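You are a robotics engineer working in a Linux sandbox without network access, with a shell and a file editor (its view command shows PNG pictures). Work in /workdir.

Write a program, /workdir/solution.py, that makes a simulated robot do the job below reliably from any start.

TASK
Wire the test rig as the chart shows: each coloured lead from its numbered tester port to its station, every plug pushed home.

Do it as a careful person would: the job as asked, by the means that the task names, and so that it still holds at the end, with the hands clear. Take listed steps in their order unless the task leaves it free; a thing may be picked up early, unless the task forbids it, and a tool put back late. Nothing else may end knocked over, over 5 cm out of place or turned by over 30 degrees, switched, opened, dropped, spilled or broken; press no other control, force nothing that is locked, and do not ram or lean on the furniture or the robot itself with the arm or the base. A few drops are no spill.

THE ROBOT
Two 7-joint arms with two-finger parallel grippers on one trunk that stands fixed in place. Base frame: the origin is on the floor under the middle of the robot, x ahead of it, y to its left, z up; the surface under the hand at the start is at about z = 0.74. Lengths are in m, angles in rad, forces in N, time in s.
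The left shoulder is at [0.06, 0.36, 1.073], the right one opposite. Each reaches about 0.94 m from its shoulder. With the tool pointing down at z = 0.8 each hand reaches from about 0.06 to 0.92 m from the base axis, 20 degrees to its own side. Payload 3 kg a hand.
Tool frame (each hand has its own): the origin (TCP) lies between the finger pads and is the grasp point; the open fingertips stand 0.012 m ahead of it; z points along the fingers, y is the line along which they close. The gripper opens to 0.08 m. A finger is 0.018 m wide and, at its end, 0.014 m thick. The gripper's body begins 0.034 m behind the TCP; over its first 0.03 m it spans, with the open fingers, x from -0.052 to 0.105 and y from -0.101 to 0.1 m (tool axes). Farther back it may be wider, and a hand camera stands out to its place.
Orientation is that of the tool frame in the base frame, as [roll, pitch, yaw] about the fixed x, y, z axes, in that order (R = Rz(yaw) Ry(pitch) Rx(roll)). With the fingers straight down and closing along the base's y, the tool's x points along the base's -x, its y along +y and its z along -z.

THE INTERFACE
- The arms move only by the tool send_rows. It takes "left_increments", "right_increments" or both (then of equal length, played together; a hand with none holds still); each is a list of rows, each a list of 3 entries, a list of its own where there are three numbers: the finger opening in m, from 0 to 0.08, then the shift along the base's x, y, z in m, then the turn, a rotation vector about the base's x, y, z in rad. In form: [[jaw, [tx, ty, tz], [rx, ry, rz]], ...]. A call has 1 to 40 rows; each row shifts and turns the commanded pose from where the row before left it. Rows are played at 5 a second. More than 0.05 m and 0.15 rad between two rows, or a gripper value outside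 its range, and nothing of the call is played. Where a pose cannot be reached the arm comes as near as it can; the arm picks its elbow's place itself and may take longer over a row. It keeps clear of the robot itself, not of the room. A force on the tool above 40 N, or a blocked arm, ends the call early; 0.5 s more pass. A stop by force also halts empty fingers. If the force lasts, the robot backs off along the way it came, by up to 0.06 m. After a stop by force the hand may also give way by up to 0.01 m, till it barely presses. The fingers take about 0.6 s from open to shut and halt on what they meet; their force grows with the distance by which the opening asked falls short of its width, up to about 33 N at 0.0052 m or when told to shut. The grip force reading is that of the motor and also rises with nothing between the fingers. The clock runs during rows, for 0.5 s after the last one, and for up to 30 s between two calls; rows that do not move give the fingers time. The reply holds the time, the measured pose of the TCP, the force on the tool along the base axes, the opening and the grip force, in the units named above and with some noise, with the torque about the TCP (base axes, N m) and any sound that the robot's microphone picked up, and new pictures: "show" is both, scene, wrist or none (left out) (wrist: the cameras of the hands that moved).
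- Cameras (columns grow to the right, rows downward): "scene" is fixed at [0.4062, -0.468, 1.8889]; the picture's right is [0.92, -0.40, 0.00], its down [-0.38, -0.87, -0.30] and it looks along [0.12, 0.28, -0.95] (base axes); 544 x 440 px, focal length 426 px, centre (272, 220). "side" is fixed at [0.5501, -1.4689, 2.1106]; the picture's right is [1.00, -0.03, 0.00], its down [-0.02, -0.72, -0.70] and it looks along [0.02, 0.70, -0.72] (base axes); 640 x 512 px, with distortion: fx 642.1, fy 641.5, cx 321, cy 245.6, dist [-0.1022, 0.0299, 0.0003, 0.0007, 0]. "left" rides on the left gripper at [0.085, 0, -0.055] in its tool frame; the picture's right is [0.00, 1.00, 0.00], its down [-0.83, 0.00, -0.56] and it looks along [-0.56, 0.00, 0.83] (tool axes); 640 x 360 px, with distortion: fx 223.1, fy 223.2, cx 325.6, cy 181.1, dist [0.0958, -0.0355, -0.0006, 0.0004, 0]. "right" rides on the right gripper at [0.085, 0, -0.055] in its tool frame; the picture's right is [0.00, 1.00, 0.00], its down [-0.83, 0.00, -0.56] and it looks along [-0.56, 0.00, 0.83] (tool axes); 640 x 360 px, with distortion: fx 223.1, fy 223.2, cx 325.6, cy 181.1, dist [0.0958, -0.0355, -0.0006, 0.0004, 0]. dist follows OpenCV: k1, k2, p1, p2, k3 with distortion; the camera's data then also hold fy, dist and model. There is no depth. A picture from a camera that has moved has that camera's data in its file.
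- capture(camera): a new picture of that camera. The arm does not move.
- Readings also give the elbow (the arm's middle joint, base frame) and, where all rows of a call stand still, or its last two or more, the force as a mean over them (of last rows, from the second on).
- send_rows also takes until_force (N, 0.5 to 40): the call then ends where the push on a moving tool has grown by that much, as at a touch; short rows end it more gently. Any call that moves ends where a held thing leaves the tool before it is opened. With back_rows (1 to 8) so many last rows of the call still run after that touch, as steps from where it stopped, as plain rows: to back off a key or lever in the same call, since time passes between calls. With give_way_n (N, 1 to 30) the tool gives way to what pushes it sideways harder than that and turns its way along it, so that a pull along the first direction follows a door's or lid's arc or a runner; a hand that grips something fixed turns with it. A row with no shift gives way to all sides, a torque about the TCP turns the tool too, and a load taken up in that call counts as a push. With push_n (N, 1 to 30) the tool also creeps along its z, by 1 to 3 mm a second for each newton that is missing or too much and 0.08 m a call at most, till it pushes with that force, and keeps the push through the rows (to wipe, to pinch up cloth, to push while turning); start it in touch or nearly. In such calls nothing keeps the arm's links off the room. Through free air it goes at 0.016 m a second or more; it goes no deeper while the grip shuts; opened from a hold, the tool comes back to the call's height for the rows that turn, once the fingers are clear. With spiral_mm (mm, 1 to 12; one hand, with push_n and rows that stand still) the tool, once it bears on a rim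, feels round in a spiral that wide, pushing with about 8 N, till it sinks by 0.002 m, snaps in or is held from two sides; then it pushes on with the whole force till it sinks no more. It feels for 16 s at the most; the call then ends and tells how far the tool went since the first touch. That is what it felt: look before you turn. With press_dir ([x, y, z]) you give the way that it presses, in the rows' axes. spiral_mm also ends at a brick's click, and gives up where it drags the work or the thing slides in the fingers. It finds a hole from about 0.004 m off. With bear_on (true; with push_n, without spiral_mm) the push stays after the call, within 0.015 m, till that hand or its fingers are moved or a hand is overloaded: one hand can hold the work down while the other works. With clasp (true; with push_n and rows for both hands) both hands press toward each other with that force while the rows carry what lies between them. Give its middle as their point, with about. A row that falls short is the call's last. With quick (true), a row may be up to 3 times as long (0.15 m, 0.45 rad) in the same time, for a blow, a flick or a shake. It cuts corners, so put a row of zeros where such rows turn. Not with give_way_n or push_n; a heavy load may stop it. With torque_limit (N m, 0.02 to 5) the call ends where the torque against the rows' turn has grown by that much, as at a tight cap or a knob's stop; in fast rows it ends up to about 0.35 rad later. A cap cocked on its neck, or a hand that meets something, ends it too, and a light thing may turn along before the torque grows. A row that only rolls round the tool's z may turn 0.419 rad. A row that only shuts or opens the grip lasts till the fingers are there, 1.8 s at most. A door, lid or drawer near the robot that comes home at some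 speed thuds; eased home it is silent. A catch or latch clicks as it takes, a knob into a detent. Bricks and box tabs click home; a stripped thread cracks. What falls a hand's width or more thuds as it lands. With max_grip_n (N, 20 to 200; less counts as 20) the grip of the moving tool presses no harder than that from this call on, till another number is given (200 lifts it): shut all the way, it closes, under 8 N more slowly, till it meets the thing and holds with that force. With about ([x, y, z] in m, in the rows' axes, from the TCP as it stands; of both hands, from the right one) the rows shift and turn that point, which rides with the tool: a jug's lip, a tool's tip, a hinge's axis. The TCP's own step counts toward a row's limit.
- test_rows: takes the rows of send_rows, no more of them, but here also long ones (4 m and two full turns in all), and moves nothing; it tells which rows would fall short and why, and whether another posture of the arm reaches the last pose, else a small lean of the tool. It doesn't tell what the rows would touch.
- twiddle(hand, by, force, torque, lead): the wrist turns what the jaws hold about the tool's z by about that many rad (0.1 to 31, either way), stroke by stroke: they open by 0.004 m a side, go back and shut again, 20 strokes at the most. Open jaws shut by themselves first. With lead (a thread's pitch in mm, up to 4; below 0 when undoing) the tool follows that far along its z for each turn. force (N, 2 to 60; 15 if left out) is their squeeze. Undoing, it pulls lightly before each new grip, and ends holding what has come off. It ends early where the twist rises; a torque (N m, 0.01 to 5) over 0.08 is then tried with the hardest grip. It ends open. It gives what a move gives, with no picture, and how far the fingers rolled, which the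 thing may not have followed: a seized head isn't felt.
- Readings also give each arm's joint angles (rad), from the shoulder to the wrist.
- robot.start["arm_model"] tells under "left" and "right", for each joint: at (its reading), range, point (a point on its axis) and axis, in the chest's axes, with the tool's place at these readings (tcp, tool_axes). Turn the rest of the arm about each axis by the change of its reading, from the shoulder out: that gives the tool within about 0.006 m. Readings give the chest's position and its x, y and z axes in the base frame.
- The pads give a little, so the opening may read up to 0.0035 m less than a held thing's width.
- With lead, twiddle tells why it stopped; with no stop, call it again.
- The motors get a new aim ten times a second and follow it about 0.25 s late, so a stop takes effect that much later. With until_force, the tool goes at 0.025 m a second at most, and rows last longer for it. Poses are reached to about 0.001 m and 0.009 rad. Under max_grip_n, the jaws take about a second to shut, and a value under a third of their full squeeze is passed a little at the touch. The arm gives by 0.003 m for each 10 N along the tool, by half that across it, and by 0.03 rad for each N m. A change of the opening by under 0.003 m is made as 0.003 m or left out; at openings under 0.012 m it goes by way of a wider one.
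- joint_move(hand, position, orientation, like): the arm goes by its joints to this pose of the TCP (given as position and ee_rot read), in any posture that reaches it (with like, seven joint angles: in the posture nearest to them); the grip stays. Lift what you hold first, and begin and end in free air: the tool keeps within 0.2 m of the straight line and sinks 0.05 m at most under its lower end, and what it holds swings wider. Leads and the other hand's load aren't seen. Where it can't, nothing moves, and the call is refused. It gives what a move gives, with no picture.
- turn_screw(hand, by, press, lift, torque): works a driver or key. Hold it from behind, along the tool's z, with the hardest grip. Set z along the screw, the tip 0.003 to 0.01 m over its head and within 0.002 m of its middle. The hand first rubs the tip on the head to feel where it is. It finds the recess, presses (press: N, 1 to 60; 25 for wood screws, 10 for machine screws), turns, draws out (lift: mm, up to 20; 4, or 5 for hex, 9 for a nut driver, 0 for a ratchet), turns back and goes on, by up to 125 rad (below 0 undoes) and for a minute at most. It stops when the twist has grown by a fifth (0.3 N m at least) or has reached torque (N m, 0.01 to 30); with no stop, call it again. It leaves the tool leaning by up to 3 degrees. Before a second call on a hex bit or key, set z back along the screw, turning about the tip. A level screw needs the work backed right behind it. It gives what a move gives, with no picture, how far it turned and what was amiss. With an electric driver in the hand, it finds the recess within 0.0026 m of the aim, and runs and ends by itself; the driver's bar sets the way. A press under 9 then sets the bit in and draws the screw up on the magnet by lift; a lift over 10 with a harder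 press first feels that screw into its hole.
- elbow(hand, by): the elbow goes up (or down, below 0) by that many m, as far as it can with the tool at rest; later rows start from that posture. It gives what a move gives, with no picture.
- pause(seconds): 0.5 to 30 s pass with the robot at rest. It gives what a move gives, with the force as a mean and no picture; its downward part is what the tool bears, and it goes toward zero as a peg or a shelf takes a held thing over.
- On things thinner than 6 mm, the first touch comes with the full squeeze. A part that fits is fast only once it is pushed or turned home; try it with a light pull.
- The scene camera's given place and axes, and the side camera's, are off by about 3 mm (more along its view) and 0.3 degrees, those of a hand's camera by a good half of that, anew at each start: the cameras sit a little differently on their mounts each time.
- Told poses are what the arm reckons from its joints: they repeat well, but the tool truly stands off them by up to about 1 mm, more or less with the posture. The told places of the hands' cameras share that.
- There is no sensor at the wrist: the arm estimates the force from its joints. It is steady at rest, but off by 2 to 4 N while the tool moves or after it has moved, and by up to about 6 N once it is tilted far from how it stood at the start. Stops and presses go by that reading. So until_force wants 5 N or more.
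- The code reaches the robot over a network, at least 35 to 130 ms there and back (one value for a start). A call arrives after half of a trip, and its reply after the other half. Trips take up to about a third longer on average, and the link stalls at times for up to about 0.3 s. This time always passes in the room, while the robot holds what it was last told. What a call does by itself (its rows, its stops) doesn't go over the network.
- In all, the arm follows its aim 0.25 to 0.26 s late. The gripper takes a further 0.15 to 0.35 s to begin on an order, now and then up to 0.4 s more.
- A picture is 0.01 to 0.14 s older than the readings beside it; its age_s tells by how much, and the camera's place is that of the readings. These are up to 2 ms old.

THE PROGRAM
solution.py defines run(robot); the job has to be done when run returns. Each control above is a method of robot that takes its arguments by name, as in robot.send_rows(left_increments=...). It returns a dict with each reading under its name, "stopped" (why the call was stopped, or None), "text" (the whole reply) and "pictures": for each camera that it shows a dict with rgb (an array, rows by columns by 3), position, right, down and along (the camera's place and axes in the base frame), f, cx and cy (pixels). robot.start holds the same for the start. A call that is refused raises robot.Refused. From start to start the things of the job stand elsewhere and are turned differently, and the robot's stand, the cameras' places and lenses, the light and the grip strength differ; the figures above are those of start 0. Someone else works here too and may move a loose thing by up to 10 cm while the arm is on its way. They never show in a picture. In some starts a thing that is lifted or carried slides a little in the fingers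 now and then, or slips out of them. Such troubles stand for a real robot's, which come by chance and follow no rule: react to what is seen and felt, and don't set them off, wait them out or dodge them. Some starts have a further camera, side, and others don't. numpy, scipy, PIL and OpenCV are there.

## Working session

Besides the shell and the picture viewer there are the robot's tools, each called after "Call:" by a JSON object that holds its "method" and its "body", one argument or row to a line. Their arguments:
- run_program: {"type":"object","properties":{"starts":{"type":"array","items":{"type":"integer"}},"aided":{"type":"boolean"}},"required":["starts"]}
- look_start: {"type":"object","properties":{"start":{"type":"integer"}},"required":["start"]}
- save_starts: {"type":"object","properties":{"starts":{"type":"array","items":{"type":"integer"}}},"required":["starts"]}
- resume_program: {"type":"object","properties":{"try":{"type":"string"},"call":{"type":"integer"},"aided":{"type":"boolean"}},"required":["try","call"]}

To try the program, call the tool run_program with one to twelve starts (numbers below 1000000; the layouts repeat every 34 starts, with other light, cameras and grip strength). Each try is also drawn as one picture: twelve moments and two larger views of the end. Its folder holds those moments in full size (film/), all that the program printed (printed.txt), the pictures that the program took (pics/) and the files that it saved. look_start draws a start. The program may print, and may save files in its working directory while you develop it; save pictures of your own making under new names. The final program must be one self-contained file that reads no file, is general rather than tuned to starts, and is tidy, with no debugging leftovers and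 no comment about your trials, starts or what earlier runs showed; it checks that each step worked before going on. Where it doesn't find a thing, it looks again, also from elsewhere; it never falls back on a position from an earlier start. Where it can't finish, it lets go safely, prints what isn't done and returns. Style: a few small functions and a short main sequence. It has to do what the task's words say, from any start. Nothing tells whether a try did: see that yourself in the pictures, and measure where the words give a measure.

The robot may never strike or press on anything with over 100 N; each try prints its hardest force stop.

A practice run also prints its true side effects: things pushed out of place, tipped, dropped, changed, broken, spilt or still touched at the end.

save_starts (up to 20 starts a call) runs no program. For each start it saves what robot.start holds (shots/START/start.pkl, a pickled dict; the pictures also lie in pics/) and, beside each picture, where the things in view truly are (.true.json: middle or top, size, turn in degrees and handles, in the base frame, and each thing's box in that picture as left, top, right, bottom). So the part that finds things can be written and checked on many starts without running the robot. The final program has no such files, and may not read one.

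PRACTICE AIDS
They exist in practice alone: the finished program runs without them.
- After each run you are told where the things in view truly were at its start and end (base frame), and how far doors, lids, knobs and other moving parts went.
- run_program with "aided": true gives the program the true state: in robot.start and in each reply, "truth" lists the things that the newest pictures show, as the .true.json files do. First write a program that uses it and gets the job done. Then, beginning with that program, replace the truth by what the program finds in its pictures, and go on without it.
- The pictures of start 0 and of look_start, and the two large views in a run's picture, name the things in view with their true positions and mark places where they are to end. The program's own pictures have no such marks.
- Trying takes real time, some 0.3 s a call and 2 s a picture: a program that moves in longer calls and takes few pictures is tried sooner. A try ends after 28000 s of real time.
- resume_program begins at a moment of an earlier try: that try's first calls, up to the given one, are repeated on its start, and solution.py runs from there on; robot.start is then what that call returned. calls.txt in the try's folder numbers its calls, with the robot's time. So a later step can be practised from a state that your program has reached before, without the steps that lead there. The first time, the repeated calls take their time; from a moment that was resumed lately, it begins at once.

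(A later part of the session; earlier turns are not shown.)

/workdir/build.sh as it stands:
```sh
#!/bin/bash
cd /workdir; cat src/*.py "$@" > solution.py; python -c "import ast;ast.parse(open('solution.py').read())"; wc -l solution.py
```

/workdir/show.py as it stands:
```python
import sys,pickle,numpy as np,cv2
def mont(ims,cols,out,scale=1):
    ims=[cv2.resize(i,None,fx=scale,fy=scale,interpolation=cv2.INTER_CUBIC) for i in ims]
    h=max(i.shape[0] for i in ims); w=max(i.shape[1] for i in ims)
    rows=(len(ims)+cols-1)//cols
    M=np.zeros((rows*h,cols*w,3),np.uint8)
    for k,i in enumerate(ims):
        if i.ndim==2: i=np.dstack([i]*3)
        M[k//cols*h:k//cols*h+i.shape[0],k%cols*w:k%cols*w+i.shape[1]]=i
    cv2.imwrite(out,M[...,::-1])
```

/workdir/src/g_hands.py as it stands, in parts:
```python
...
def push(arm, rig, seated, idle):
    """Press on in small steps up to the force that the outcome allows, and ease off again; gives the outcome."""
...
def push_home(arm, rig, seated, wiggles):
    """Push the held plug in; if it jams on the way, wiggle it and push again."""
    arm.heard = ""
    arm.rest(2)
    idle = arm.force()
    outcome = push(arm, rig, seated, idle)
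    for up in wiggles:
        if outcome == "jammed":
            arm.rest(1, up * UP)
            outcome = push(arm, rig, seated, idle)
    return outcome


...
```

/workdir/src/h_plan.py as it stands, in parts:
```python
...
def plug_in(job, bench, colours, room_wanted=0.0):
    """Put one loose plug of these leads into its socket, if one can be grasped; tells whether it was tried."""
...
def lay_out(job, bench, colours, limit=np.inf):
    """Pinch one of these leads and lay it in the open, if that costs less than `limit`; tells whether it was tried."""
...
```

```bash
cd /workdir; cat exp/dbg.py; cat src/d_arm.py
```

```text
import sys, pickle, time
LOG = {'views': [], 'maps': []}
PAL=np.array([[255,40,40],[255,140,20],[240,220,0],[30,200,60],[50,110,255],[170,70,240],[255,255,255]],float)
def drawmap(M,plugs=()):
    im=(M.layers@PAL+M.top[...,None]*35).clip(0,255).astype(np.uint8)
    im=np.ascontiguousarray(im[:,::-1]); W=im.shape[1]
    def px(o,u): return (int(round(W-1-(u-MAP_ALONG[0,0])/MAP_CELL)),int(round((o-MAP_OUT[0,0])/MAP_CELL)))
    for u in SOCKETS: cv2.line(im,px(.004,u),px(.012,u),(0,255,255),2)
    for o in (.1,.2,.3,.4): cv2.line(im,px(o,-.72),px(o,.68),(0,70,70),1)
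    for p in plugs:
        o,u,_=M.rig.local(p.centre); o2,u2,_=M.rig.local(p.centre+heading(p.yaw)*.04)
        cv2.line(im,px(o,u),px(o2,u2),(0,255,255),1); cv2.putText(im,'%d'%(p.score*100),px(o-.012,u+.012),0,.4,(200,200,200))
    return im
def savemap(M,name,plugs=None):
    if plugs is None: plugs=[p for c in COLOURS for p in M.plugs[c]]
    im=drawmap(M,plugs); cv2.putText(im,name,(5,im.shape[0]-8),0,.5,(255,255,255))
    cv2.imwrite('map%02d.png'%len(LOG['maps']),im[...,::-1]); LOG['maps'].append(name)
_look=Arm.look
def look(self):
    v=_look(self); LOG['views'].append((self.name,self.reply['pictures'][self.name],v.tool,self.mount.copy(),self.reply['time_s'],self.reply.get('truth'))); return v
Arm.look=look
_move=Arm.move
def move(self,*poses,**kw):
    ok=_move(self,*poses,**kw)
    print('   move',self.name,'t',self.reply['time_s'],np.round(poses[-1],3),'err',np.round((self.pose-poses[-1])*1e3,1),'F',self.reading('wrist_force'),'w',self.reading('gripper_width'),'q',np.round(self.reading('joint angles'),1),'' if ok else 'SHORT')
    return ok
Arm.move=move
def _t(): return LOG['views'][-1][4] if LOG['views'] else 0
def _calls(robot):
    for n in ('send_rows','joint_move','test_rows','elbow','capture'):
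        def w(f,n):
            def g(**k):
                r=f(**k); LOG['n']=LOG.get('n',0)+1
                if n=='test_rows':
                    if 'short' in r['text']: print('   test',list(k)[0][:5],r['text'][:110])
                elif n=='joint_move': print('   JOINT',k['hand'],r['time_s'],np.round(k['position'],3),np.round(r[k['hand']+'_joint angles'],1),r['stopped'] or '')
                elif 'spiral_mm' in k: print('   SPIRAL',r['text'][:300].replace('\n',' | '))
                elif r.get('stopped') or r.get('heard') not in (None,'snap'): print('   !!',r['time_s'],(r['stopped'] or '')[:110],r.get('heard'))
                return r
            return g
        setattr(robot,n,w(getattr(robot,n),n))
_B=BenchMap.__init__
def B(self,views,rig):
    _B(self,views,rig); LOG['rig']=(*rig.origin,rig.yaw); name='%d t%.0f c%d'%(len(LOG['maps']),_t(),LOG.get('n',0)); print('MAP',name,'|',' '.join('%s(%.2f,%.2f)'%(c[0],*rig.local(p.centre)[:2]) for c in COLOURS for p in self.plugs[c])); savemap(self,name); LOG.setdefault('mapviews',[]).append(len(LOG['views']))
BenchMap.__init__=B
def _truth(arm,colour,centre):
    T=[t for t in arm.reply.get('truth',[]) if t['name']==colour+' plug']
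    if not T: return None
    t=min(T,key=lambda t:np.linalg.norm(t['centre']-centre)); return np.round((centre-t['centre'])*1e3,1),t.get('tilt')
_pick=pick_plug
def pick_plug(arm,rig,plug):
    print('PICK',arm.name,plug.colour,np.round(rig.local(plug.centre),3),round(plug.yaw,2)); LOG.setdefault('fits',[]).append((len(LOG['views']),plug.colour,plug.centre,plug.yaw)); LOG['col']=plug.colour
    h=_pick(arm,rig,plug); print(' hold',np.round(h[0]*1e3,1),'level',round(np.degrees(h[1]),1),'w',arm.reading('gripper_width'),'grip',arm.reading('gripper_force')); return h
_sp=sight_plug
def sight_plug(arm,rig,plug):
    p=_sp(arm,rig,plug); print(' SIGHT score %.2f pitch %.1f z %.1f'%(p.score,np.degrees(p.pitch),p.centre[2]*1e3-747),'truth',_truth(arm,p.colour,p.centre)); return p
_refit=refit
def refit(views,rig,plug,pitch):
    p=_refit(views,rig,plug,pitch); print(' fit',round(float(p.score),2),np.round((p.centre-plug.centre)*1e3,1),round(p.yaw-plug.yaw,2),'pitch %.1f'%np.degrees(p.pitch)); return p
_pinch=pinch_lead
def pinch_lead(arm,rig,colour,grasp,gap):
    print('PINCH',arm.name,colour,np.round(rig.local(grasp[:3]),3),round(grasp[3],2),gap); _pinch(arm,rig,colour,grasp,gap); print(' w',arm.reading('gripper_width'))
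_rake=rake
def rake(arm,stroke): print('RAKE',arm.name,'sweep' if len(stroke)>3 else 'rake',[np.round(Rig(*np.array(LOG['rig'])[[0,1,3]]).local(s[:3])[:2],3) for s in stroke[:2]]); _rake(arm,stroke)
_insert=insert
STAND=True
def insert(arm,rig,seated):
    index=int(np.argmin(abs(SOCKETS-rig.local(seated[:3])[1])))
    if STAND: arm.look(); LOG.setdefault('stand',[]).append((len(LOG['views'])-1,LOG['col'],index))
    print(' socket',index); ok=_insert(arm,rig,seated); print(' INSERT',ok); return ok
_push=push
def push(arm,rig,seated,idle):
    tr=[]; rest=arm.rest
    def r(*a,**kw):
        rest(*a,**kw)
        if a[0]>1: tr.append(((arm.pose-seated)[:3]*1e3,idle-arm.force(),arm.reply.get('heard')))
    arm.rest=r
    try: ok=_push(arm,rig,seated,idle)
    finally: del arm.rest
    print(' PUSH',ok,' '.join('%.1f:%.0f%s'%(p[0],f[0],'*' if h else '') for p,f,h in tr),'| yz',np.round(tr[0][0][1:],1),np.round(tr[-1][0][1:],1),'Fyz',np.round(tr[-1][1][1:],1),'w',arm.reading('gripper_width')); return ok
_ps=plug_state
def plug_state(arm,rig,index):
    s=_ps(arm,rig,index); print('STATE',index,s); LOG.setdefault('states',[]).append((len(LOG['views'])-1,index,s)); return s
_rc=read_chart
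def read_chart(arms,rig):
    LOG['rig']=(*rig.origin,rig.yaw); LOG['chart']=len(LOG['views']); w=_rc(arms,rig); print('CHART',{c:(int(a),int(b)) for c,(a,b) in w.items()},len(LOG['views'])-LOG['chart']); return w
_ll=lower_lead
def lower_lead(arm,hang,end):
    rig=Rig(*np.array(LOG['rig'])[[0,1,3]]); print('LOWER',np.round(rig.local(hang[:3])[:2],3),np.round(rig.local(end[:3])[:2],3)); _ll(arm,hang,end)
_pp=pull_plug
def pull_plug(arm,rig,index): print('PULL',arm.name,index); _pp(arm,rig,index)
_run=run
def run(robot):
    out=sys.stdout; sys.stdout=open('out.txt','w',buffering=1); t=time.time()
    np.set_printoptions(suppress=True,linewidth=200)
    try: _calls(robot); _run(robot)
    except Exception:
        import traceback; traceback.print_exc(file=sys.stdout); print(traceback.format_exc()[-300:],file=out)
    finally:
        pickle.dump(LOG,open('log.pkl','wb')); print('real',time.time()-t); sys.stdout.flush(); sys.stdout=out; print(open('out.txt').read().split('\n')[-3][:100])


# ---- Moving an arm

DOWN = np.diag([-1.0, 1.0, -1.0])
OPEN = 0.08


class Trouble(Exception):
    """A step did not go as planned; the bench has to be looked at again."""


def pose(position, yaw, lean):
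    """A hand pose: the fingers point down, leaning by `lean` toward the heading `yaw`."""
    return np.array([*position, yaw, lean], float)


def orientation(at):
    return turn(at[3] * UP) @ turn([0, -at[4], 0]) @ DOWN


def shifted(at, ahead=0.0, up=0.0, lean=None):
    return pose(at[:3] + ahead * heading(at[3]) + up * UP, at[3], at[4] if lean is None else lean)


class Arm:
    """One arm with its latest readings; `picked_at` is where the thing in its hand came from."""

    def __init__(self, robot, name):
        self.robot, self.name = robot, name
        self.side = 1 if name == "left" else -1
        self.shoulder = np.array(robot.start["chest position"]) + robot.start["arm_model"][name]["point"][0]
        self.home = pose(self.shoulder + [0.28, 0.17 * self.side, 0], 0, 0)
        self.jaw, self.mount, self.picked_at, self.heard = OPEN, np.zeros(6), None, ""
        self.note(robot.start)

    def note(self, reply):
        self.reply = reply
        self.heard += reply.get("heard", "")
        self.axes = Rotation.from_euler("xyz", self.reading("ee_rot")).as_matrix()
        yaw = np.arctan2(-self.axes[0, 1], self.axes[1, 1])
        self.pose = pose(self.reading("position"), self.facing(yaw), -np.arcsin(self.axes[2, 0]))

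    def reading(self, name):
        return np.array(self.reply[f"{self.name}_{name}"])

    def force(self):
        return np.array(self.reply.get(f"{self.name}_mean force", self.reading("wrist_force")))

    def facing(self, yaw):
        """That heading, counted the way round that suits this arm's wrist."""
        return wrap(yaw + 0.8 * self.side) - 0.8 * self.side

    def rows(self, poses, step, twist):
        """Increments through the poses; a sideways tilt of the tool is taken out on the way."""
        path = [self.pose]
        for goal in poses:
            way = goal - path[-1]
            count = int(max(np.linalg.norm(way[:3]) / step, np.linalg.norm(way[3:]) / twist)) + 1
            path += list(np.linspace(path[-1], goal, count + 1)[1:])
        tilt = rotvec(self.axes @ orientation(self.pose).T)
        fading = np.maximum(1 - 0.025 * np.arange(len(path)) / (np.linalg.norm(tilt) + 1e-9), 0)
        axes = [turn(share * tilt) @ orientation(at) for at, share in zip(path, fading)]
        return [[self.jaw, (b - a)[:3].tolist(), rotvec(new @ old.T).tolist()]
                for a, b, old, new in zip(path, path[1:], axes, axes[1:])]

    def send(self, rows, **options):
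        self.note(self.robot.send_rows(**{f"{self.name}_increments": rows}, **options))

    def rest(self, rows, first=np.zeros(3), **options):
        """Stand still for some rows, after one small shift if `first` gives it."""
        shifts = [first.tolist()] + [[0, 0, 0]] * (rows - 1)
        self.send([[self.jaw, shift, [0, 0, 0]] for shift in shifts], **options)

    def grip(self, opening):
        self.jaw = opening
        self.rest(3)
        return float(self.reading("gripper_width"))

    def look(self):
        self.rest(1, show="wrist")
        return View(self.reply["pictures"][self.name], self.name, (self.pose[:3], self.axes), self.mount)

    def reaches(self, *poses):
        try:
            reply = self.robot.test_rows(**{f"{self.name}_increments": self.rows(poses, 0.3, 0.8)})
        except self.robot.Refused:
            return False
        return not any("fall short" in key for key in reply)

    def move(self, *poses, step=0.045, **options):
        """Go through the poses; tells whether the last one was reached."""
        rows = self.rows(poses, step, 0.12)
        for first in range(0, len(rows), 40):
            self.send(rows[first:first + 40], **options)
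            if self.reply["stopped"]:
                return False
        miss = abs(self.pose - poses[-1])
        return miss[:3].max() < 0.006 and miss[3:].max() < 0.05

    def go(self, *poses, **options):
        if not self.move(*poses, **options):
            raise Trouble(self.reply["stopped"] or "the arm fell short")

    def settle(self, at):
        for _ in range(3):
            self.go(at, step=0.015)
            if abs(self.pose - at)[1:3].max() < 0.0005:
                break

    def travel(self, goal, *onward, step=0.045):
        """Cross free air to `goal` and arrive in a relaxed posture, from which the arm can go on."""
        if self.reaches(goal, *onward) and self.move(goal, step=step):
            if abs(self.reading("joint angles")[[2, 4]]).max() < 1.2:
                return
        x, y, _ = goal[:3] - self.shoulder
        swing = -np.arctan2(y, x)
        angles = Rotation.from_matrix(orientation(goal)).as_euler("xyz")
        try:
            self.note(self.robot.joint_move(hand=self.name, position=goal[:3].tolist(), orientation=angles.tolist(),
                                            like=[swing, -0.3, 0, 2.4, 0, 1.1, swing + goal[3]]))
        except self.robot.Refused:
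            self.move(goal, step=step)

    def park(self):
        self.jaw = OPEN
        self.travel(self.home)
```

```bash
cd /workdir; grep -E '^(MAP|PICK|PINCH|RAKE|PULL|LOWER|Trying| INSERT| socket|   !!| PUSH)' runs/032_start58/out.txt | cut -c1-130 | awk '/^ PUSH/{print substr($0,1,14); next} {print}' | sed -n 1,190p | cut -c1-100 | grep -v '^MAP' | paste -sd'|' | fold -w 4000
```

```text
PINCH right white [ 0.136 -0.117  0.013] 1.57 0.026|LOWER [ 0.36 -0.14] [0.36 0.2 ]|PINCH left yellow [0.163 0.524 0.013] 1.57 0.026|LOWER [0.4  0.18] [ 0.4  -0.16]|PINCH left blue [0.139 0.45  0.013] 1.57 0.026|LOWER [0.29 0.18] [0.29 0.52]|PINCH right purple [ 0.139 -0.033  0.013] -1.57 0.026|LOWER [ 0.32 -0.18] [ 0.32 -0.52]|RAKE right rake [array([ 0.023, -0.39 ]), array([ 0.083, -0.39 ])]|PINCH right orange [ 0.195 -0.477  0.013] -0.52 0.026|LOWER [ 0.38 -0.14] [ 0.38 -0.48]|PICK left white [ 0.354 -0.183  0.007] -1.57|LOWER [0.203 0.07 ] [0.06 0.33]| socket 7| PUSH rim -11.| PUSH rim -12.| PUSH jammed -| PUSH slipped |Trying anew: the plug has slipped at the socket|   !! 582.0 stopped in row 7 (left hand): the force on the tool changed by as much as was asked; the|PICK right orange [ 0.382 -0.474  0.007] -1.44|LOWER [0.185 0.084] [ 0.06 -0.19]| socket 10| PUSH home -11| INSERT True|PULL right 10|   !! 716.6  pop|LOWER [ 0.36 -0.18] [ 0.36 -0.52]|PICK right green [ 0.364 -0.173  0.007] 0.0|LOWER [0.185 0.014] [ 0.06 -0.26]| socket 11| PUSH home -11| INSERT True|PICK right green [0.157 0.012 0.007] 1.31| socket 3| PUSH home -12| INSERT True|PICK right orange [ 0.37  -0.518  0.007] -1.05|LOWER [0.203 0.07 ] [ 0.059 -0.19 ]| socket 10| PUSH home -12| INSERT True|PULL right 10|   !! 1023.0  pop|LOWER [ 0.36 -0.18] [ 0.36 -0.52]|PICK right orange [ 0.364 -0.53   0.007] -0.92|LOWER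 [0.185 0.084] [ 0.059 -0.19 ]| socket 10| PUSH home -11| INSERT True|PULL right 10|   !! 1177.2  pop|LOWER [ 0.36 -0.18] [ 0.36 -0.52]|PICK right orange [ 0.363 -0.525  0.007] -0.78|LOWER [0.185 0.084] [ 0.06 -0.19]| socket 10| PUSH home -12| INSERT True|PULL right 10|   !! 1333.9  pop|LOWER [ 0.37 -0.18] [ 0.37 -0.52]|PICK right orange [ 0.373 -0.525  0.007] -0.78|LOWER [0.185 0.084] [ 0.06 -0.19]| socket 10| PUSH home -11| INSERT True|PULL right 10|   !! 1490.8  pop|LOWER [ 0.36 -0.18] [ 0.36 -0.52]|   !! 1524.1  thud|PICK right purple [ 0.318 -0.138  0.007] 1.44|LOWER [ 0.301 -0.266] [ 0.06 -0.4 ]| socket 13| PUSH home -10| INSERT True|PICK right purple [ 0.348 -0.267  0.007] 2.1| socket 6| PUSH home -11| INSERT True|PICK right yellow [0.398 0.224 0.007] 1.7|LOWER [ 0.301 -0.196] [ 0.06 -0.33]| socket 12| PUSH home -11| INSERT True|PICK right yellow [ 0.34  -0.196  0.007] 2.1| socket 5| PUSH home -11| INSERT True|PINCH right red [ 0.269 -0.354  0.013] -1.57 0.026|LOWER [ 0.36 -0.14] [0.36 0.2 ]|PICK right orange [ 0.404 -0.223  0.007] 0.66|LOWER [ 0.28  -0.015] [ 0.06 -0.19]| socket 10| PUSH jammed -| PUSH home -5.| INSERT True|PICK right orange [ 0.316 -0.037  0.007] 3.01| socket 4| PUSH jammed -| PUSH jammed -| PUSH home -5.| INSERT True|PINCH right white [0.278 0.048 0.013] 1.96 0.026|LOWER [ 0.34 -0.22] [0.34 0.12]|PINCH right white [0.338 0.117 0.013] 1.96 0.026|LOWER [ 0.34 -0.22] [0.34 0.12]|PICK left blue [0.277 0.136 0.007] -1.57|LOWER [0.28  0.015] [0.059 0.19 ]| socket 9| PUSH home -12| INSERT True|PICK left blue [0.323 0.004 0.007] -2.09| socket 2| PUSH home -12| INSERT True|PINCH right red [0.361 0.198 0.013] 1.57 0.026|LOWER [ 0.39 -0.22] [0.39 0.12]|PINCH right red [ 0.394 -0.266  0.013] -1.57 0.026|LOWER [ 0.39 -0.26] [0.39 0.08]|PINCH right red [0.389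 0.077 0.013] 1.7 0.026|LOWER [ 0.4  -0.18] [0.4  0.16]|PICK left red [0.398 0.159 0.007] 1.7|LOWER [0.237 0.031] [0.06 0.26]| socket 8| PUSH home -11| INSERT True|PICK left red [0.271 0.012 0.007] -1.83| socket 0| PUSH home -11| INSERT True|PINCH right white [0.338 0.117 0.013] 1.96 0.026|LOWER [ 0.34 -0.22] [0.34 0.12]|PINCH right white [0.338 0.117 0.013] 1.7 0.026|LOWER [ 0.35 -0.14] [0.35 0.2 ]|PICK left white [ 0.351 -0.107  0.007] -0.78|LOWER [0.253 0.118] [0.061 0.33 ]| socket 7| PUSH home -11| INSERT True|PICK left white [0.268 0.156 0.007] -1.96| socket 1| PUSH jammed -| PUSH home -4.| INSERT True
```

```bash
cd /workdir; cat src/h_plan.py
```

```text
# ---- Choosing the next step

# Points on the hand's outline, in the tool frame.
HAND = np.vstack([grid([-0.025, 0.025], np.linspace(-0.1, 0.1, 9), [-0.034, -0.1]),
                  grid([-0.009, 0.009], [-0.027, 0.027], [0.012, -0.01]),
                  grid([-0.052], [-0.016, 0.016], [-0.046, -0.082]),
                  grid([0.105], [-0.025, 0.025], [-0.047, -0.09]),
                  grid([-0.05, 0.06], [-0.06, 0.06], [-0.15])])
# Two parts of the bench: where wired leads will hang, and where the free end of a half-wired lead lands.
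FRONT = (MAP_OUT < 0.17) & (MAP_ALONG > STATIONS.min() - 0.06) & (MAP_ALONG < STATIONS.max() + 0.06)
LANDING = np.hypot((MAP_OUT - 0.26) / 0.08, (MAP_ALONG + 0.02) / 0.14) < 1
RAKE_LIMIT = 0.023  # the leaning hand comes no closer to the rig's face
RAKES = 16


class Job:
    """What is known of the rig and of the work done so far; `tried` lists grasps by colour, rakes under None."""

    def __init__(self, arms, rig, wiring):
        self.arms, self.rig, self.wiring = arms, rig, wiring
        self.seated = set()
        self.tried = {colour: [] for colour in (None, *wiring)}
        self.laid, self.restarts = dict.fromkeys(wiring, 0), dict.fromkeys(wiring, 0)
        self.random = np.random.default_rng(0)

    def open_sockets(self, colour):
        """The sockets that this lead still has to go into, the station first."""
        return [index for index in self.wiring[colour] if index not in self.seated]

    def unfinished(self):
        return [colour for colour in self.wiring if self.open_sockets(colour)]

    def arm_for(self, colour):
        return next(arm for arm in self.arms if arm.side * SOCKETS[self.wiring[colour][0]] > 0)

    def hand_fits(self, grasp):
        """Whether the hand stays clear of the rig and its plugs, there and in the close look before."""
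        points = np.vstack([at[:3] + HAND @ orientation(at).T for at in (grasp, overlook(grasp))])
        out, along, up = self.rig.local(points)
        blocked = (out < 0.008) & (up < 0.19) & (along > STATIONS.min() - 0.045) & (along < STATIONS.max() + 0.045)
        for index in self.seated:
            blocked |= (out < 0.065) & (up < 0.06) & (abs(along - SOCKETS[index]) < 0.022)
        return not blocked.any()

    def doubt(self, colour, grasp):
        """How often a grasp near this one has been tried since the lead last moved."""
        return sum(np.linalg.norm(grasp[:2] - spot[:2]) < 0.015 for spot in self.tried[colour])


def finger_room(bench, room, grasp, gap):
    """How far the fingers, open by `gap`, stay from other leads when they come down."""
    ahead, aside = grid(np.linspace(-0.009, 0.012, 6), np.linspace(-1, 1, 15) * (gap / 2 + 0.013)).T[..., None]
    forward = heading(grasp[3])
    return bench.lookup(room, grasp[:3] + ahead * forward + aside * np.cross(UP, forward)).min()


def lies_in(bench, colour, zone):
    return (cv2.blur(bench.layer(colour), (3, 3))[zone] > 0.6).sum() > 40


def landing(job, bench, colour):
    """Where to hang a lead so that its free plug lands in the open on the way to the station; and the room there."""
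    rig, arm, station = job.rig, job.arm_for(colour), job.rig.socket(job.wiring[colour][0])
    slants = np.radians(np.arange(24, 57, 4))
    ways = -heading(rig.yaw + arm.side * slants)
    room = bench.lookup(bench.room(colour), station + np.array([0.34, 0.36, 0.38])[:, None, None] * ways).min(0)
    tops = station + 0.33 * ways + (HANG - SOCKET_Z) * UP
    merit = np.minimum(room, 0.05) - 0.03 * abs(slants - 0.7) - (np.linalg.norm(tops - arm.shoulder, axis=1) > 0.73)
    best = np.argmax(merit + (0.005 + 0.02 * job.restarts[colour]) * job.random.random(len(slants)))
    return pose(tops[best], rig.yaw + arm.side * slants[best], 0.2), room[best]


def plug_options(job, bench, colours):
    """The loose plugs of these leads that leave room for the hand, with the grasp, the handiest first."""
    options = []
    for colour in colours:
        arm, room = job.arm_for(colour), bench.room(colour)
        for plug in bench.plugs[colour]:
            grasp = plug_grasp(arm, plug)
            camera = shifted(grasp, -0.103)[:2]
            hemmed = any(np.linalg.norm(p.centre[:2] - camera) < 0.035 for ps in bench.plugs.values() for p in ps)
            spare = finger_room(bench, room, grasp, PLUG_GAP)
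            if spare > 0.0005 and not hemmed and job.hand_fits(grasp) and job.doubt(colour, grasp) < 2:
                cost = job.rig.local(plug.centre)[0] - 20 * min(spare, 0.006) + job.doubt(colour, grasp)
                options.append((cost + 0.02 * abs(grasp[3] + arm.side) + job.restarts[colour], plug, grasp))
    return [option[1:] for option in sorted(options, key=lambda option: option[0])]


def swing(grasp, arrival):
    """The low way from the bench to a socket, for a plug whose lead is plugged in at the other end."""
    return [shifted(grasp, 0, 0.03), shifted(grasp, -0.04, 0.09, 0.15), shifted(arrival, -0.06, 0.03, 0.15), arrival]


def plug_in(job, bench, colours, room_wanted=0.0):
    """Put one loose plug of these leads into its socket, if one can be grasped; tells whether it was tried."""
    for plug, grasp in plug_options(job, bench, colours):
        colour, rig = plug.colour, job.rig
        arm, (index, *other) = job.arm_for(colour), job.open_sockets(colour)
        hang, room = landing(job, bench, colour)
        way_on = way_up(grasp) if other else swing(grasp, stand_off(seated_pose(rig, index)))
        if room < room_wanted or not arm.reaches(*way_in(grasp), *way_on):
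            continue
        job.tried[colour].append(grasp)
        seated = seated_pose(rig, index, pick_plug(arm, rig, plug))
        if other:
            lift_lead(arm)
            lower_lead(arm, hang, stand_off(seated))
        else:
            arm.go(*swing(arm.pose, stand_off(seated)), step=0.025)
        if insert(arm, rig, seated):
            job.seated.add(index)
            job.tried[colour].clear()
        elif other:
            carry_to_lane(job, bench, colour, arm)
        else:
            put_back(arm)
        return True
    return False


def best_lanes(job, bench, colour, arm):
    """Strokes (hang, end) along which the arm can lay a lead in the open, within reach of the arm that plugs it."""
    rig, own = job.rig, arm is job.arm_for(colour)
    way = arm.side if own else -arm.side
    lanes = grid(np.arange(0.22, 0.405, 0.01), np.arange(-0.06, 0.2, 0.04) if own else np.arange(-0.26, -0.13, 0.04))
    spots = np.array([-0.06, -0.04, -0.02, 0, 0.06, 0.12, 0.18, 0.24, 0.3, 0.32, 0.34, 0.36])
    points = rig.point(lanes[:, :1], way * (lanes[:, 1:] + spots))
    crowding = np.clip(1 - bench.lookup(bench.room(colour), points) / 0.045, 0, 1) ** 2
    cost = (crowding + 0.5 * bench.lookup(LANDING.astype(float), points)).mean(1)
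    cost += 2 * np.maximum(abs(lanes[:, 0] - 0.31) - 0.05, 0) + 0.03 * job.random.random(len(lanes))
    yaw = rig.yaw + way * np.pi / 2
    return [(pose(rig.point(out, way * start, HANG), yaw, 0), pose(rig.point(out, way * (start + 0.34), 0.026), yaw, 0))
            for out, start in lanes[np.argsort(cost)[:6]]]


def carry_to_lane(job, bench, colour, arm):
    """Lift the held lead and lay it in the open."""
    job.laid[colour] += 1
    lift_lead(arm)
    job.tried[colour].clear()
    lanes = best_lanes(job, bench, colour, arm)
    lower_lead(arm, *next((lane for lane in lanes if arm.reaches(*lane)), lanes[0]))
    let_go(arm)


def pinches(job, bench, colour):
    """Places to pinch a lead as (cost, colour, point, yaw, gap); free ones at or near a plug cost least."""
    plugs, room = bench.plugs[colour], bench.room(colour)
    spots = [(plug.centre, plug.yaw, PLUG_GAP, 0.0) for plug in plugs]
    points, yaws = bench.cord(colour)
    for point, yaw in zip(points[::4], yaws[::4]):
        plug = min(plugs, key=lambda p: np.linalg.norm(p.centre - point), default=None)
        way = plug.centre - point if plug else 0.15 * job.rig.inward
        if np.linalg.norm(way) > 0.035:
            spots.append((point, yaw + np.pi * (way @ heading(yaw) < 0), CORD_GAP, np.linalg.norm(way)))
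    for point, yaw, gap, distance in spots:
        grasp = skimming(point, yaw, 0)
        if job.hand_fits(grasp):
            spare = finger_room(bench, room, grasp, gap)
            cost = 3 * distance - 40 * min(spare, 0.006) + 2 * (spare < 0.0005) + (distance > 0.1)
            yield cost + job.doubt(colour, grasp) + 0.2 * job.laid[colour], colour, point, yaw, gap


def lay_out(job, bench, colours, limit=np.inf):
    """Pinch one of these leads and lay it in the open, if that costs less than `limit`; tells whether it was tried."""
    tested = []
    choices = [pinch for colour in colours for pinch in pinches(job, bench, colour)]
    for cost, colour, point, yaw, gap in sorted(choices, key=lambda pinch: pinch[0]):
        if cost > limit or len(tested) > 10 or any(np.linalg.norm(point - spot) < 0.02 for spot in tested):
            continue
        tested.append(point)
        for arm in sorted(job.arms, key=lambda a: a is not job.arm_for(colour)):
            grasp = skimming(point, arm.facing(yaw), 0)
            if np.linalg.norm(point - arm.shoulder) < 0.86 and arm.reaches(*way_in(grasp), *way_up(grasp)):
                job.tried[colour].append(grasp)
                pinch_lead(arm, job.rig, colour, grasp, gap)
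                carry_to_lane(job, bench, colour, arm)
                return True
    return False


def start_over(job, bench, colour):
    """Unplug a lead whose free plug cannot be grasped, and lay it in the open again."""
    arm, (index,) = job.arm_for(colour), job.seated.intersection(job.wiring[colour])
    job.restarts[colour] += 1
    if plug_state(arm, job.rig, index) == "missing":
        job.seated.remove(index)
    else:
        pull_plug(arm, job.rig, index)
        job.seated.remove(index)
        carry_to_lane(job, bench, colour, arm)
    return True


def rake_strokes(job, bench, cord):
    """Strokes that start behind a cord, given as (out, along); first near its middle, where a fingertip fits."""
    middle, room = np.median(cord[:, 1]), bench.room(None)
    spots = []
    for (out, along), back in product(cord[::3], (0.016, 0.03)):
        spot = (max(out - back, RAKE_LIMIT), along)
        start = rake_stroke(job.rig, *spot)[0]
        cramped = 30 * max(spot[0] + 0.012 - out, 0) - 20 * min(finger_room(bench, room, start, 0), 0.004)
        spots.append((abs(along - middle) + cramped + 0.1 * job.doubt(None, start), spot))
    return [rake_stroke(job.rig, *spot) for _, spot in sorted(spots)[:30:5]]


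def sweep_strokes(job, cord):
    """Strokes that push a plug along the rig's face, so that its cord buckles outward; the outer plug first."""
    strokes = []
    for way in (1, -1) if cord[:, 1].mean() > 0 else (-1, 1):
        out, along = cord[np.argmax(way * cord[:, 1])]
        start, end = (rake_stroke(job.rig, max(out - 0.004, RAKE_LIMIT), along + way * run) for run in (0.04, -0.13))
        strokes.append([start[0], *end])
    return sorted(strokes, key=lambda stroke: job.doubt(None, stroke[0]))


def rake_out(job, bench, colours):
    """Rake the lead that lies closest to the rig; if it hugs the face, every other stroke is a sweep."""
    cords = [np.array(job.rig.local(bench.cord(colour)[0])[:2]).T for colour in colours]
    cord = min(cords, key=lambda c: c[:, 0].mean())
    strokes = rake_strokes(job, bench, cord)
    if strokes and np.percentile(cord[:, 0], 90) < 0.04 and len(job.tried[None]) % 2:
        strokes = sweep_strokes(job, cord) + strokes
    for stroke in strokes:
        for arm in sorted(job.arms, key=lambda a: np.linalg.norm(a.shoulder - stroke[0][:3])):
            if arm.reaches(*rake_approach(stroke[0]), *stroke, *way_out(stroke[-1])):
                job.tried[None].append(stroke[0])
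                rake(arm, stroke)
                return True
    return False


def work_on(job, bench, colours):
    """Take the most useful next step on these unfinished leads; tells whether there was one."""
    begun = [colour for colour in colours if len(job.open_sockets(colour)) == 1]
    if begun:
        return plug_in(job, bench, begun) or start_over(job, bench, begun[0])
    in_front, in_landing = ([c for c in colours if job.laid[c] < 3 and lies_in(bench, c, zone)]
                            for zone in (FRONT, LANDING))
    rakes = len(job.tried[None])
    if in_front and not job.seated and rakes < RAKES:
        if lay_out(job, bench, in_front, 0.9 if rakes < 6 else np.inf) or rake_out(job, bench, in_front):
            return True
    return (plug_in(job, bench, in_front, 0.03) or lay_out(job, bench, in_front)
            or plug_in(job, bench, colours, 0.03) or lay_out(job, bench, in_landing, 0.9)
            or plug_in(job, bench, colours) or lay_out(job, bench, colours))
```

```bash
cd /workdir; cat maps.py | head -30; python - <<'E'
import cv2,numpy as np
ims=[cv2.imread('runs/032_start58/map%02d.png'%i) for i in (6,7,8,9,11,12,13,14,15,16,17,18,19,20,21)]
h,w=ims[0].shape[:2]
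s=600/w
ims=[cv2.resize(i,None,fx=s,fy=s,interpolation=cv2.INTER_AREA) for i in ims]
rows=[np.hstack(ims[i:i+3]) for i in range(0,15,3)]
cv2.imwrite('v/a.png',np.vstack(rows))
E
```

```text
import sys,glob,cv2
from show import mont
fs=[f for a in sys.argv[3:] for f in sorted(glob.glob(a))]
mont([cv2.imread(f)[...,::-1] for f in fs],int(sys.argv[1]),'v/a.png',float(sys.argv[2]))
```

View /workdir/v/a.png

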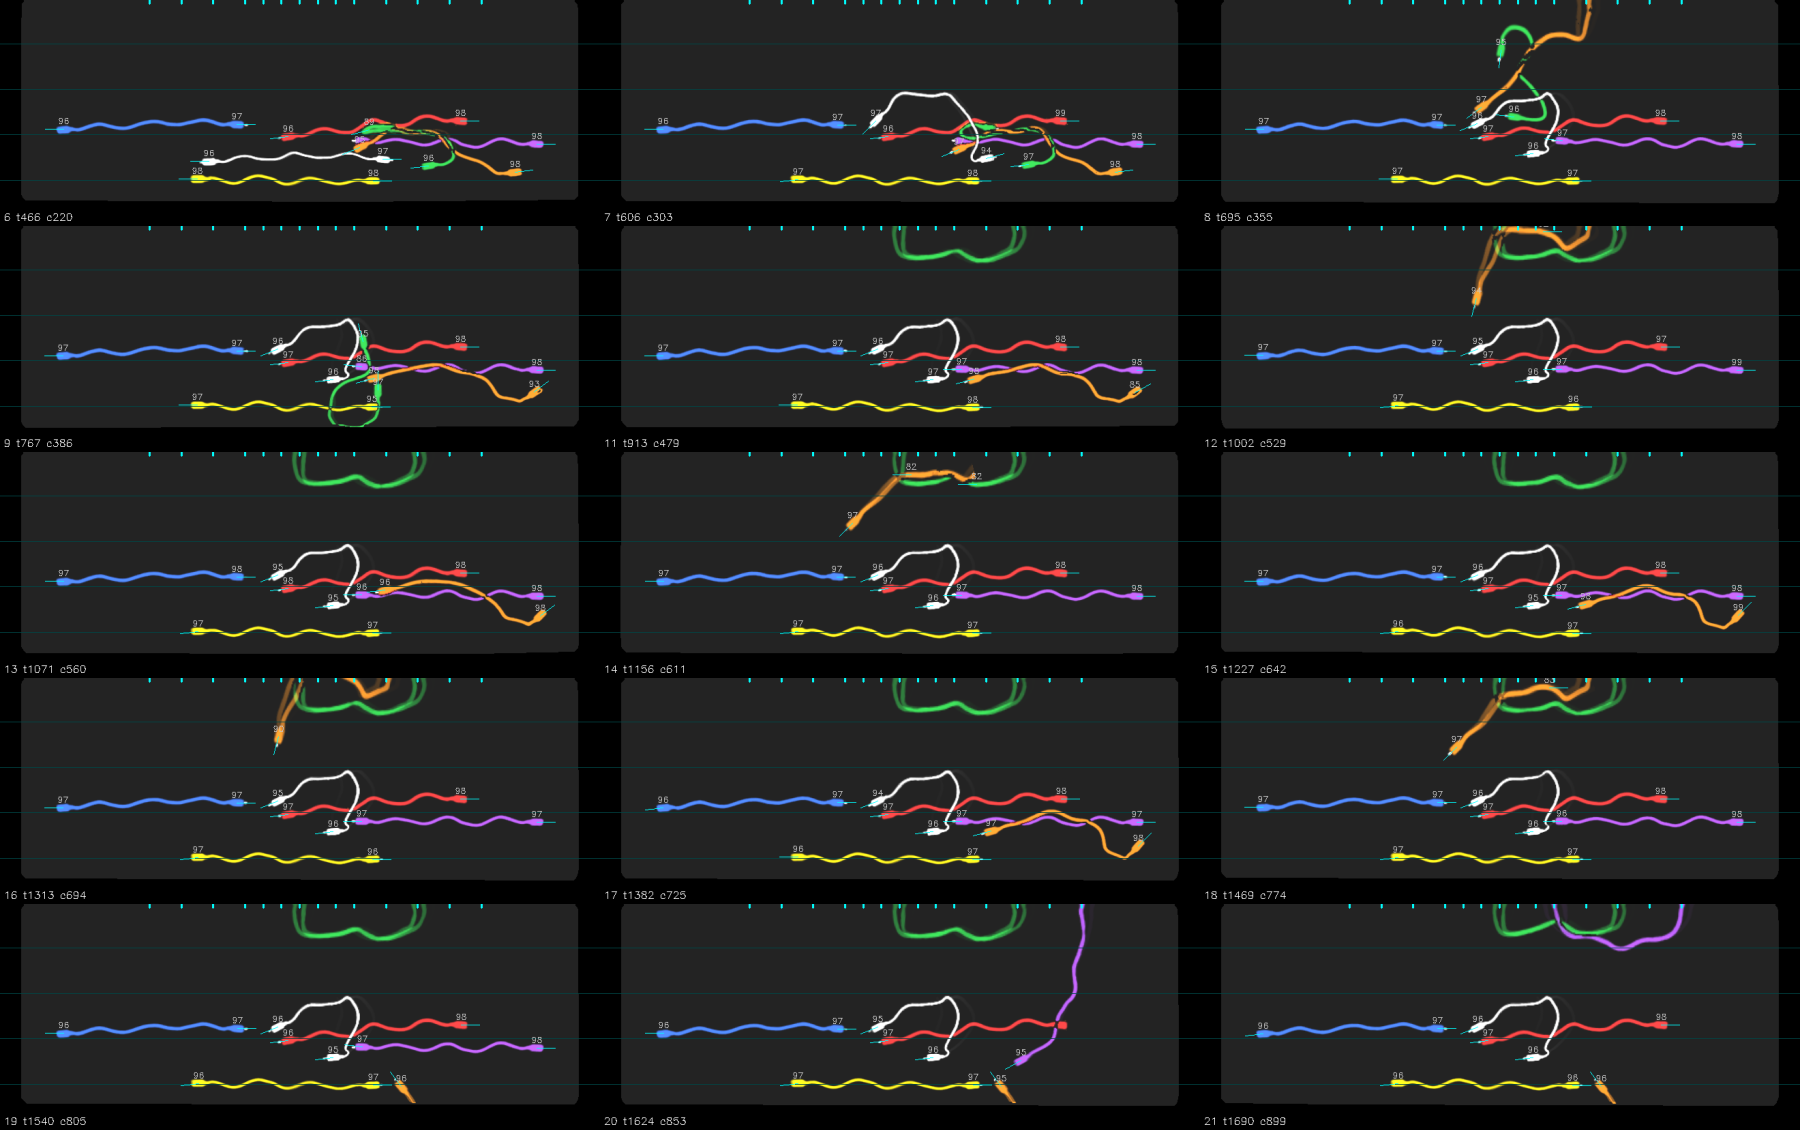

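```bash
cd /workdir; cp -r src src_v6; python - <<'E'
p='src/g_hands.py'; s=open(p).read()
old='''    """Push the held plug in; if it jams on the way, wiggle it and push again."""'''
new='''    """Push the held plug in, wiggling it if it jams; it snaps a little before its stop, so one more push follows."""'''
assert old in s; s=s.replace(old,new)
old='''            outcome = push(arm, rig, seated, idle)
    return outcome
'''
new='''            outcome = push(arm, rig, seated, idle)
    return push(arm, rig, seated, idle) if outcome == "home" else outcome
'''
assert old in s; s=s.replace(old,new); open(p,'w').write(s)
p='src/h_plan.py'; s=open(p).read()
old='''    return (plug_in(job, bench, in_front, 0.03) or lay_out(job, bench, in_front)
            or plug_in(job, bench, colours, 0.03) or'''
new='''    willing = [colour for colour in colours if job.restarts[colour] < 2]
    return (plug_in(job, bench, in_front, 0.03) or lay_out(job, bench, in_front)
            or plug_in(job, bench, willing, 0.03) or'''
assert old in s; s=s.replace(old,new); open(p,'w').write(s)
E
./build.sh exp/dbg.py; python -m pyflakes solution.py | head; grep -n -E "^[0-9]+ 14(6|7|8)[0-9]\." runs/032_start66/calls.txt | head -30; grep -n "PICK\|PULL" runs/032_start58/out.txt | sed -n 8,9p;  grep -E "^[0-9]+ 12(2|3)[0-9]\." runs/032_start58/calls.txt
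```

```text
1305 solution.py
835:835 1462.1 s send_rows
836:836 1462.8 s send_rows
837:837 1464.0 s send_rows
838:838 1464.7 s send_rows
839:839 1465.5 s send_rows
840:840 1466.4 s send_rows
841:841 1467.6 s send_rows
842:842 1468.8 s send_rows
843:843 1469.9 s send_rows
844:844 1471.1 s send_rows
845:845 1472.2 s send_rows
846:846 1473.4 s send_rows
847:847 1474.5 s send_rows
848:848 1475.7 s send_rows
849:849 1476.9 s send_rows
850:850 1478.0 s send_rows
851:851 1479.2 s send_rows
852:852 1480.1 s send_rows
853:853 1480.9 s send_rows
854:854 1482.4 s send_rows
855:855 1483.4 s send_rows
856:856 1485.1 s send_rows
857:857 1485.2 s test_rows
858:858 1489.5 s send_rows
352:PICK right orange [ 0.364 -0.53   0.007] -0.92
385:PULL right 10
636 1220.0 s send_rows
637 1221.7 s send_rows
638 1222.5 s send_rows
639 1225.1 s send_rows
640 1226.6 s send_rows
641 1226.7 s test_rows
642 1228.1 s send_rows
643 1229.9 s test_rows
644 1230.0 s test_rows
645 1232.0 s send_rows
646 1233.4 s send_rows
647 1234.2 s send_rows
648 1235.2 s send_rows
649 1235.9 s send_rows
650 1238.0 s send_rows
651 1239.0 s send_rows
python3.13: No module named pyflakes
```

```bash
cd /workdir; ./build.sh; awk 'length>120' solution.py | wc -l; grep -n -E "LOG|pickle|truth|open\(|debug|start [0-9]|TODO" solution.py; python -c "import ast;ast.parse(open('solution.py').read());print('ok')"; sed -n 1,40p solution.py; cp solution.py solution_run033.py
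```

```text
1203 solution.py
0
ok
"""Wires the test rig as its chart shows.

The hand cameras find the socket row and read the chart and the station labels. Then the robot looks at
the bench, takes one step and looks again: it lays crowded leads in the open and plugs each lead into its
station and its port, pushing till the plug snaps. Last it looks at every plug from close by.
"""
from itertools import product

import cv2
import numpy as np
from scipy import ndimage, optimize
from scipy.spatial.transform import Rotation

# ---- Geometry and cameras

TABLE_Z = 0.74
UP = np.array([0.0, 0.0, 1.0])
PORTS = 0.12 - 0.04 * np.arange(7)  # places along the rig's face, left of the middle port
STATIONS = np.array([0.33, 0.26, 0.19, -0.19, -0.26, -0.33, -0.40])
SOCKETS = np.concatenate([PORTS, STATIONS])
SOCKET_Z = 0.04
FINGER_ROW = 238  # the fingers show below this row of a hand camera's picture
FINGERTIP = np.array([0.0088, 0.0518, 0.0084])  # the light end of an open finger, in the tool frame
CELL = 0.0004  # resolution of flat patches cut from a picture


def unit(v):
    return v / np.linalg.norm(v, axis=-1, keepdims=True)


def heading(yaw):
    return np.stack([np.cos(yaw), np.sin(yaw), np.zeros_like(yaw)], -1)


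def wrap(angle):
    return (angle + np.pi) % (2 * np.pi) - np.pi


def turn(vector):
    return Rotation.from_rotvec(vector).as_matrix()
```

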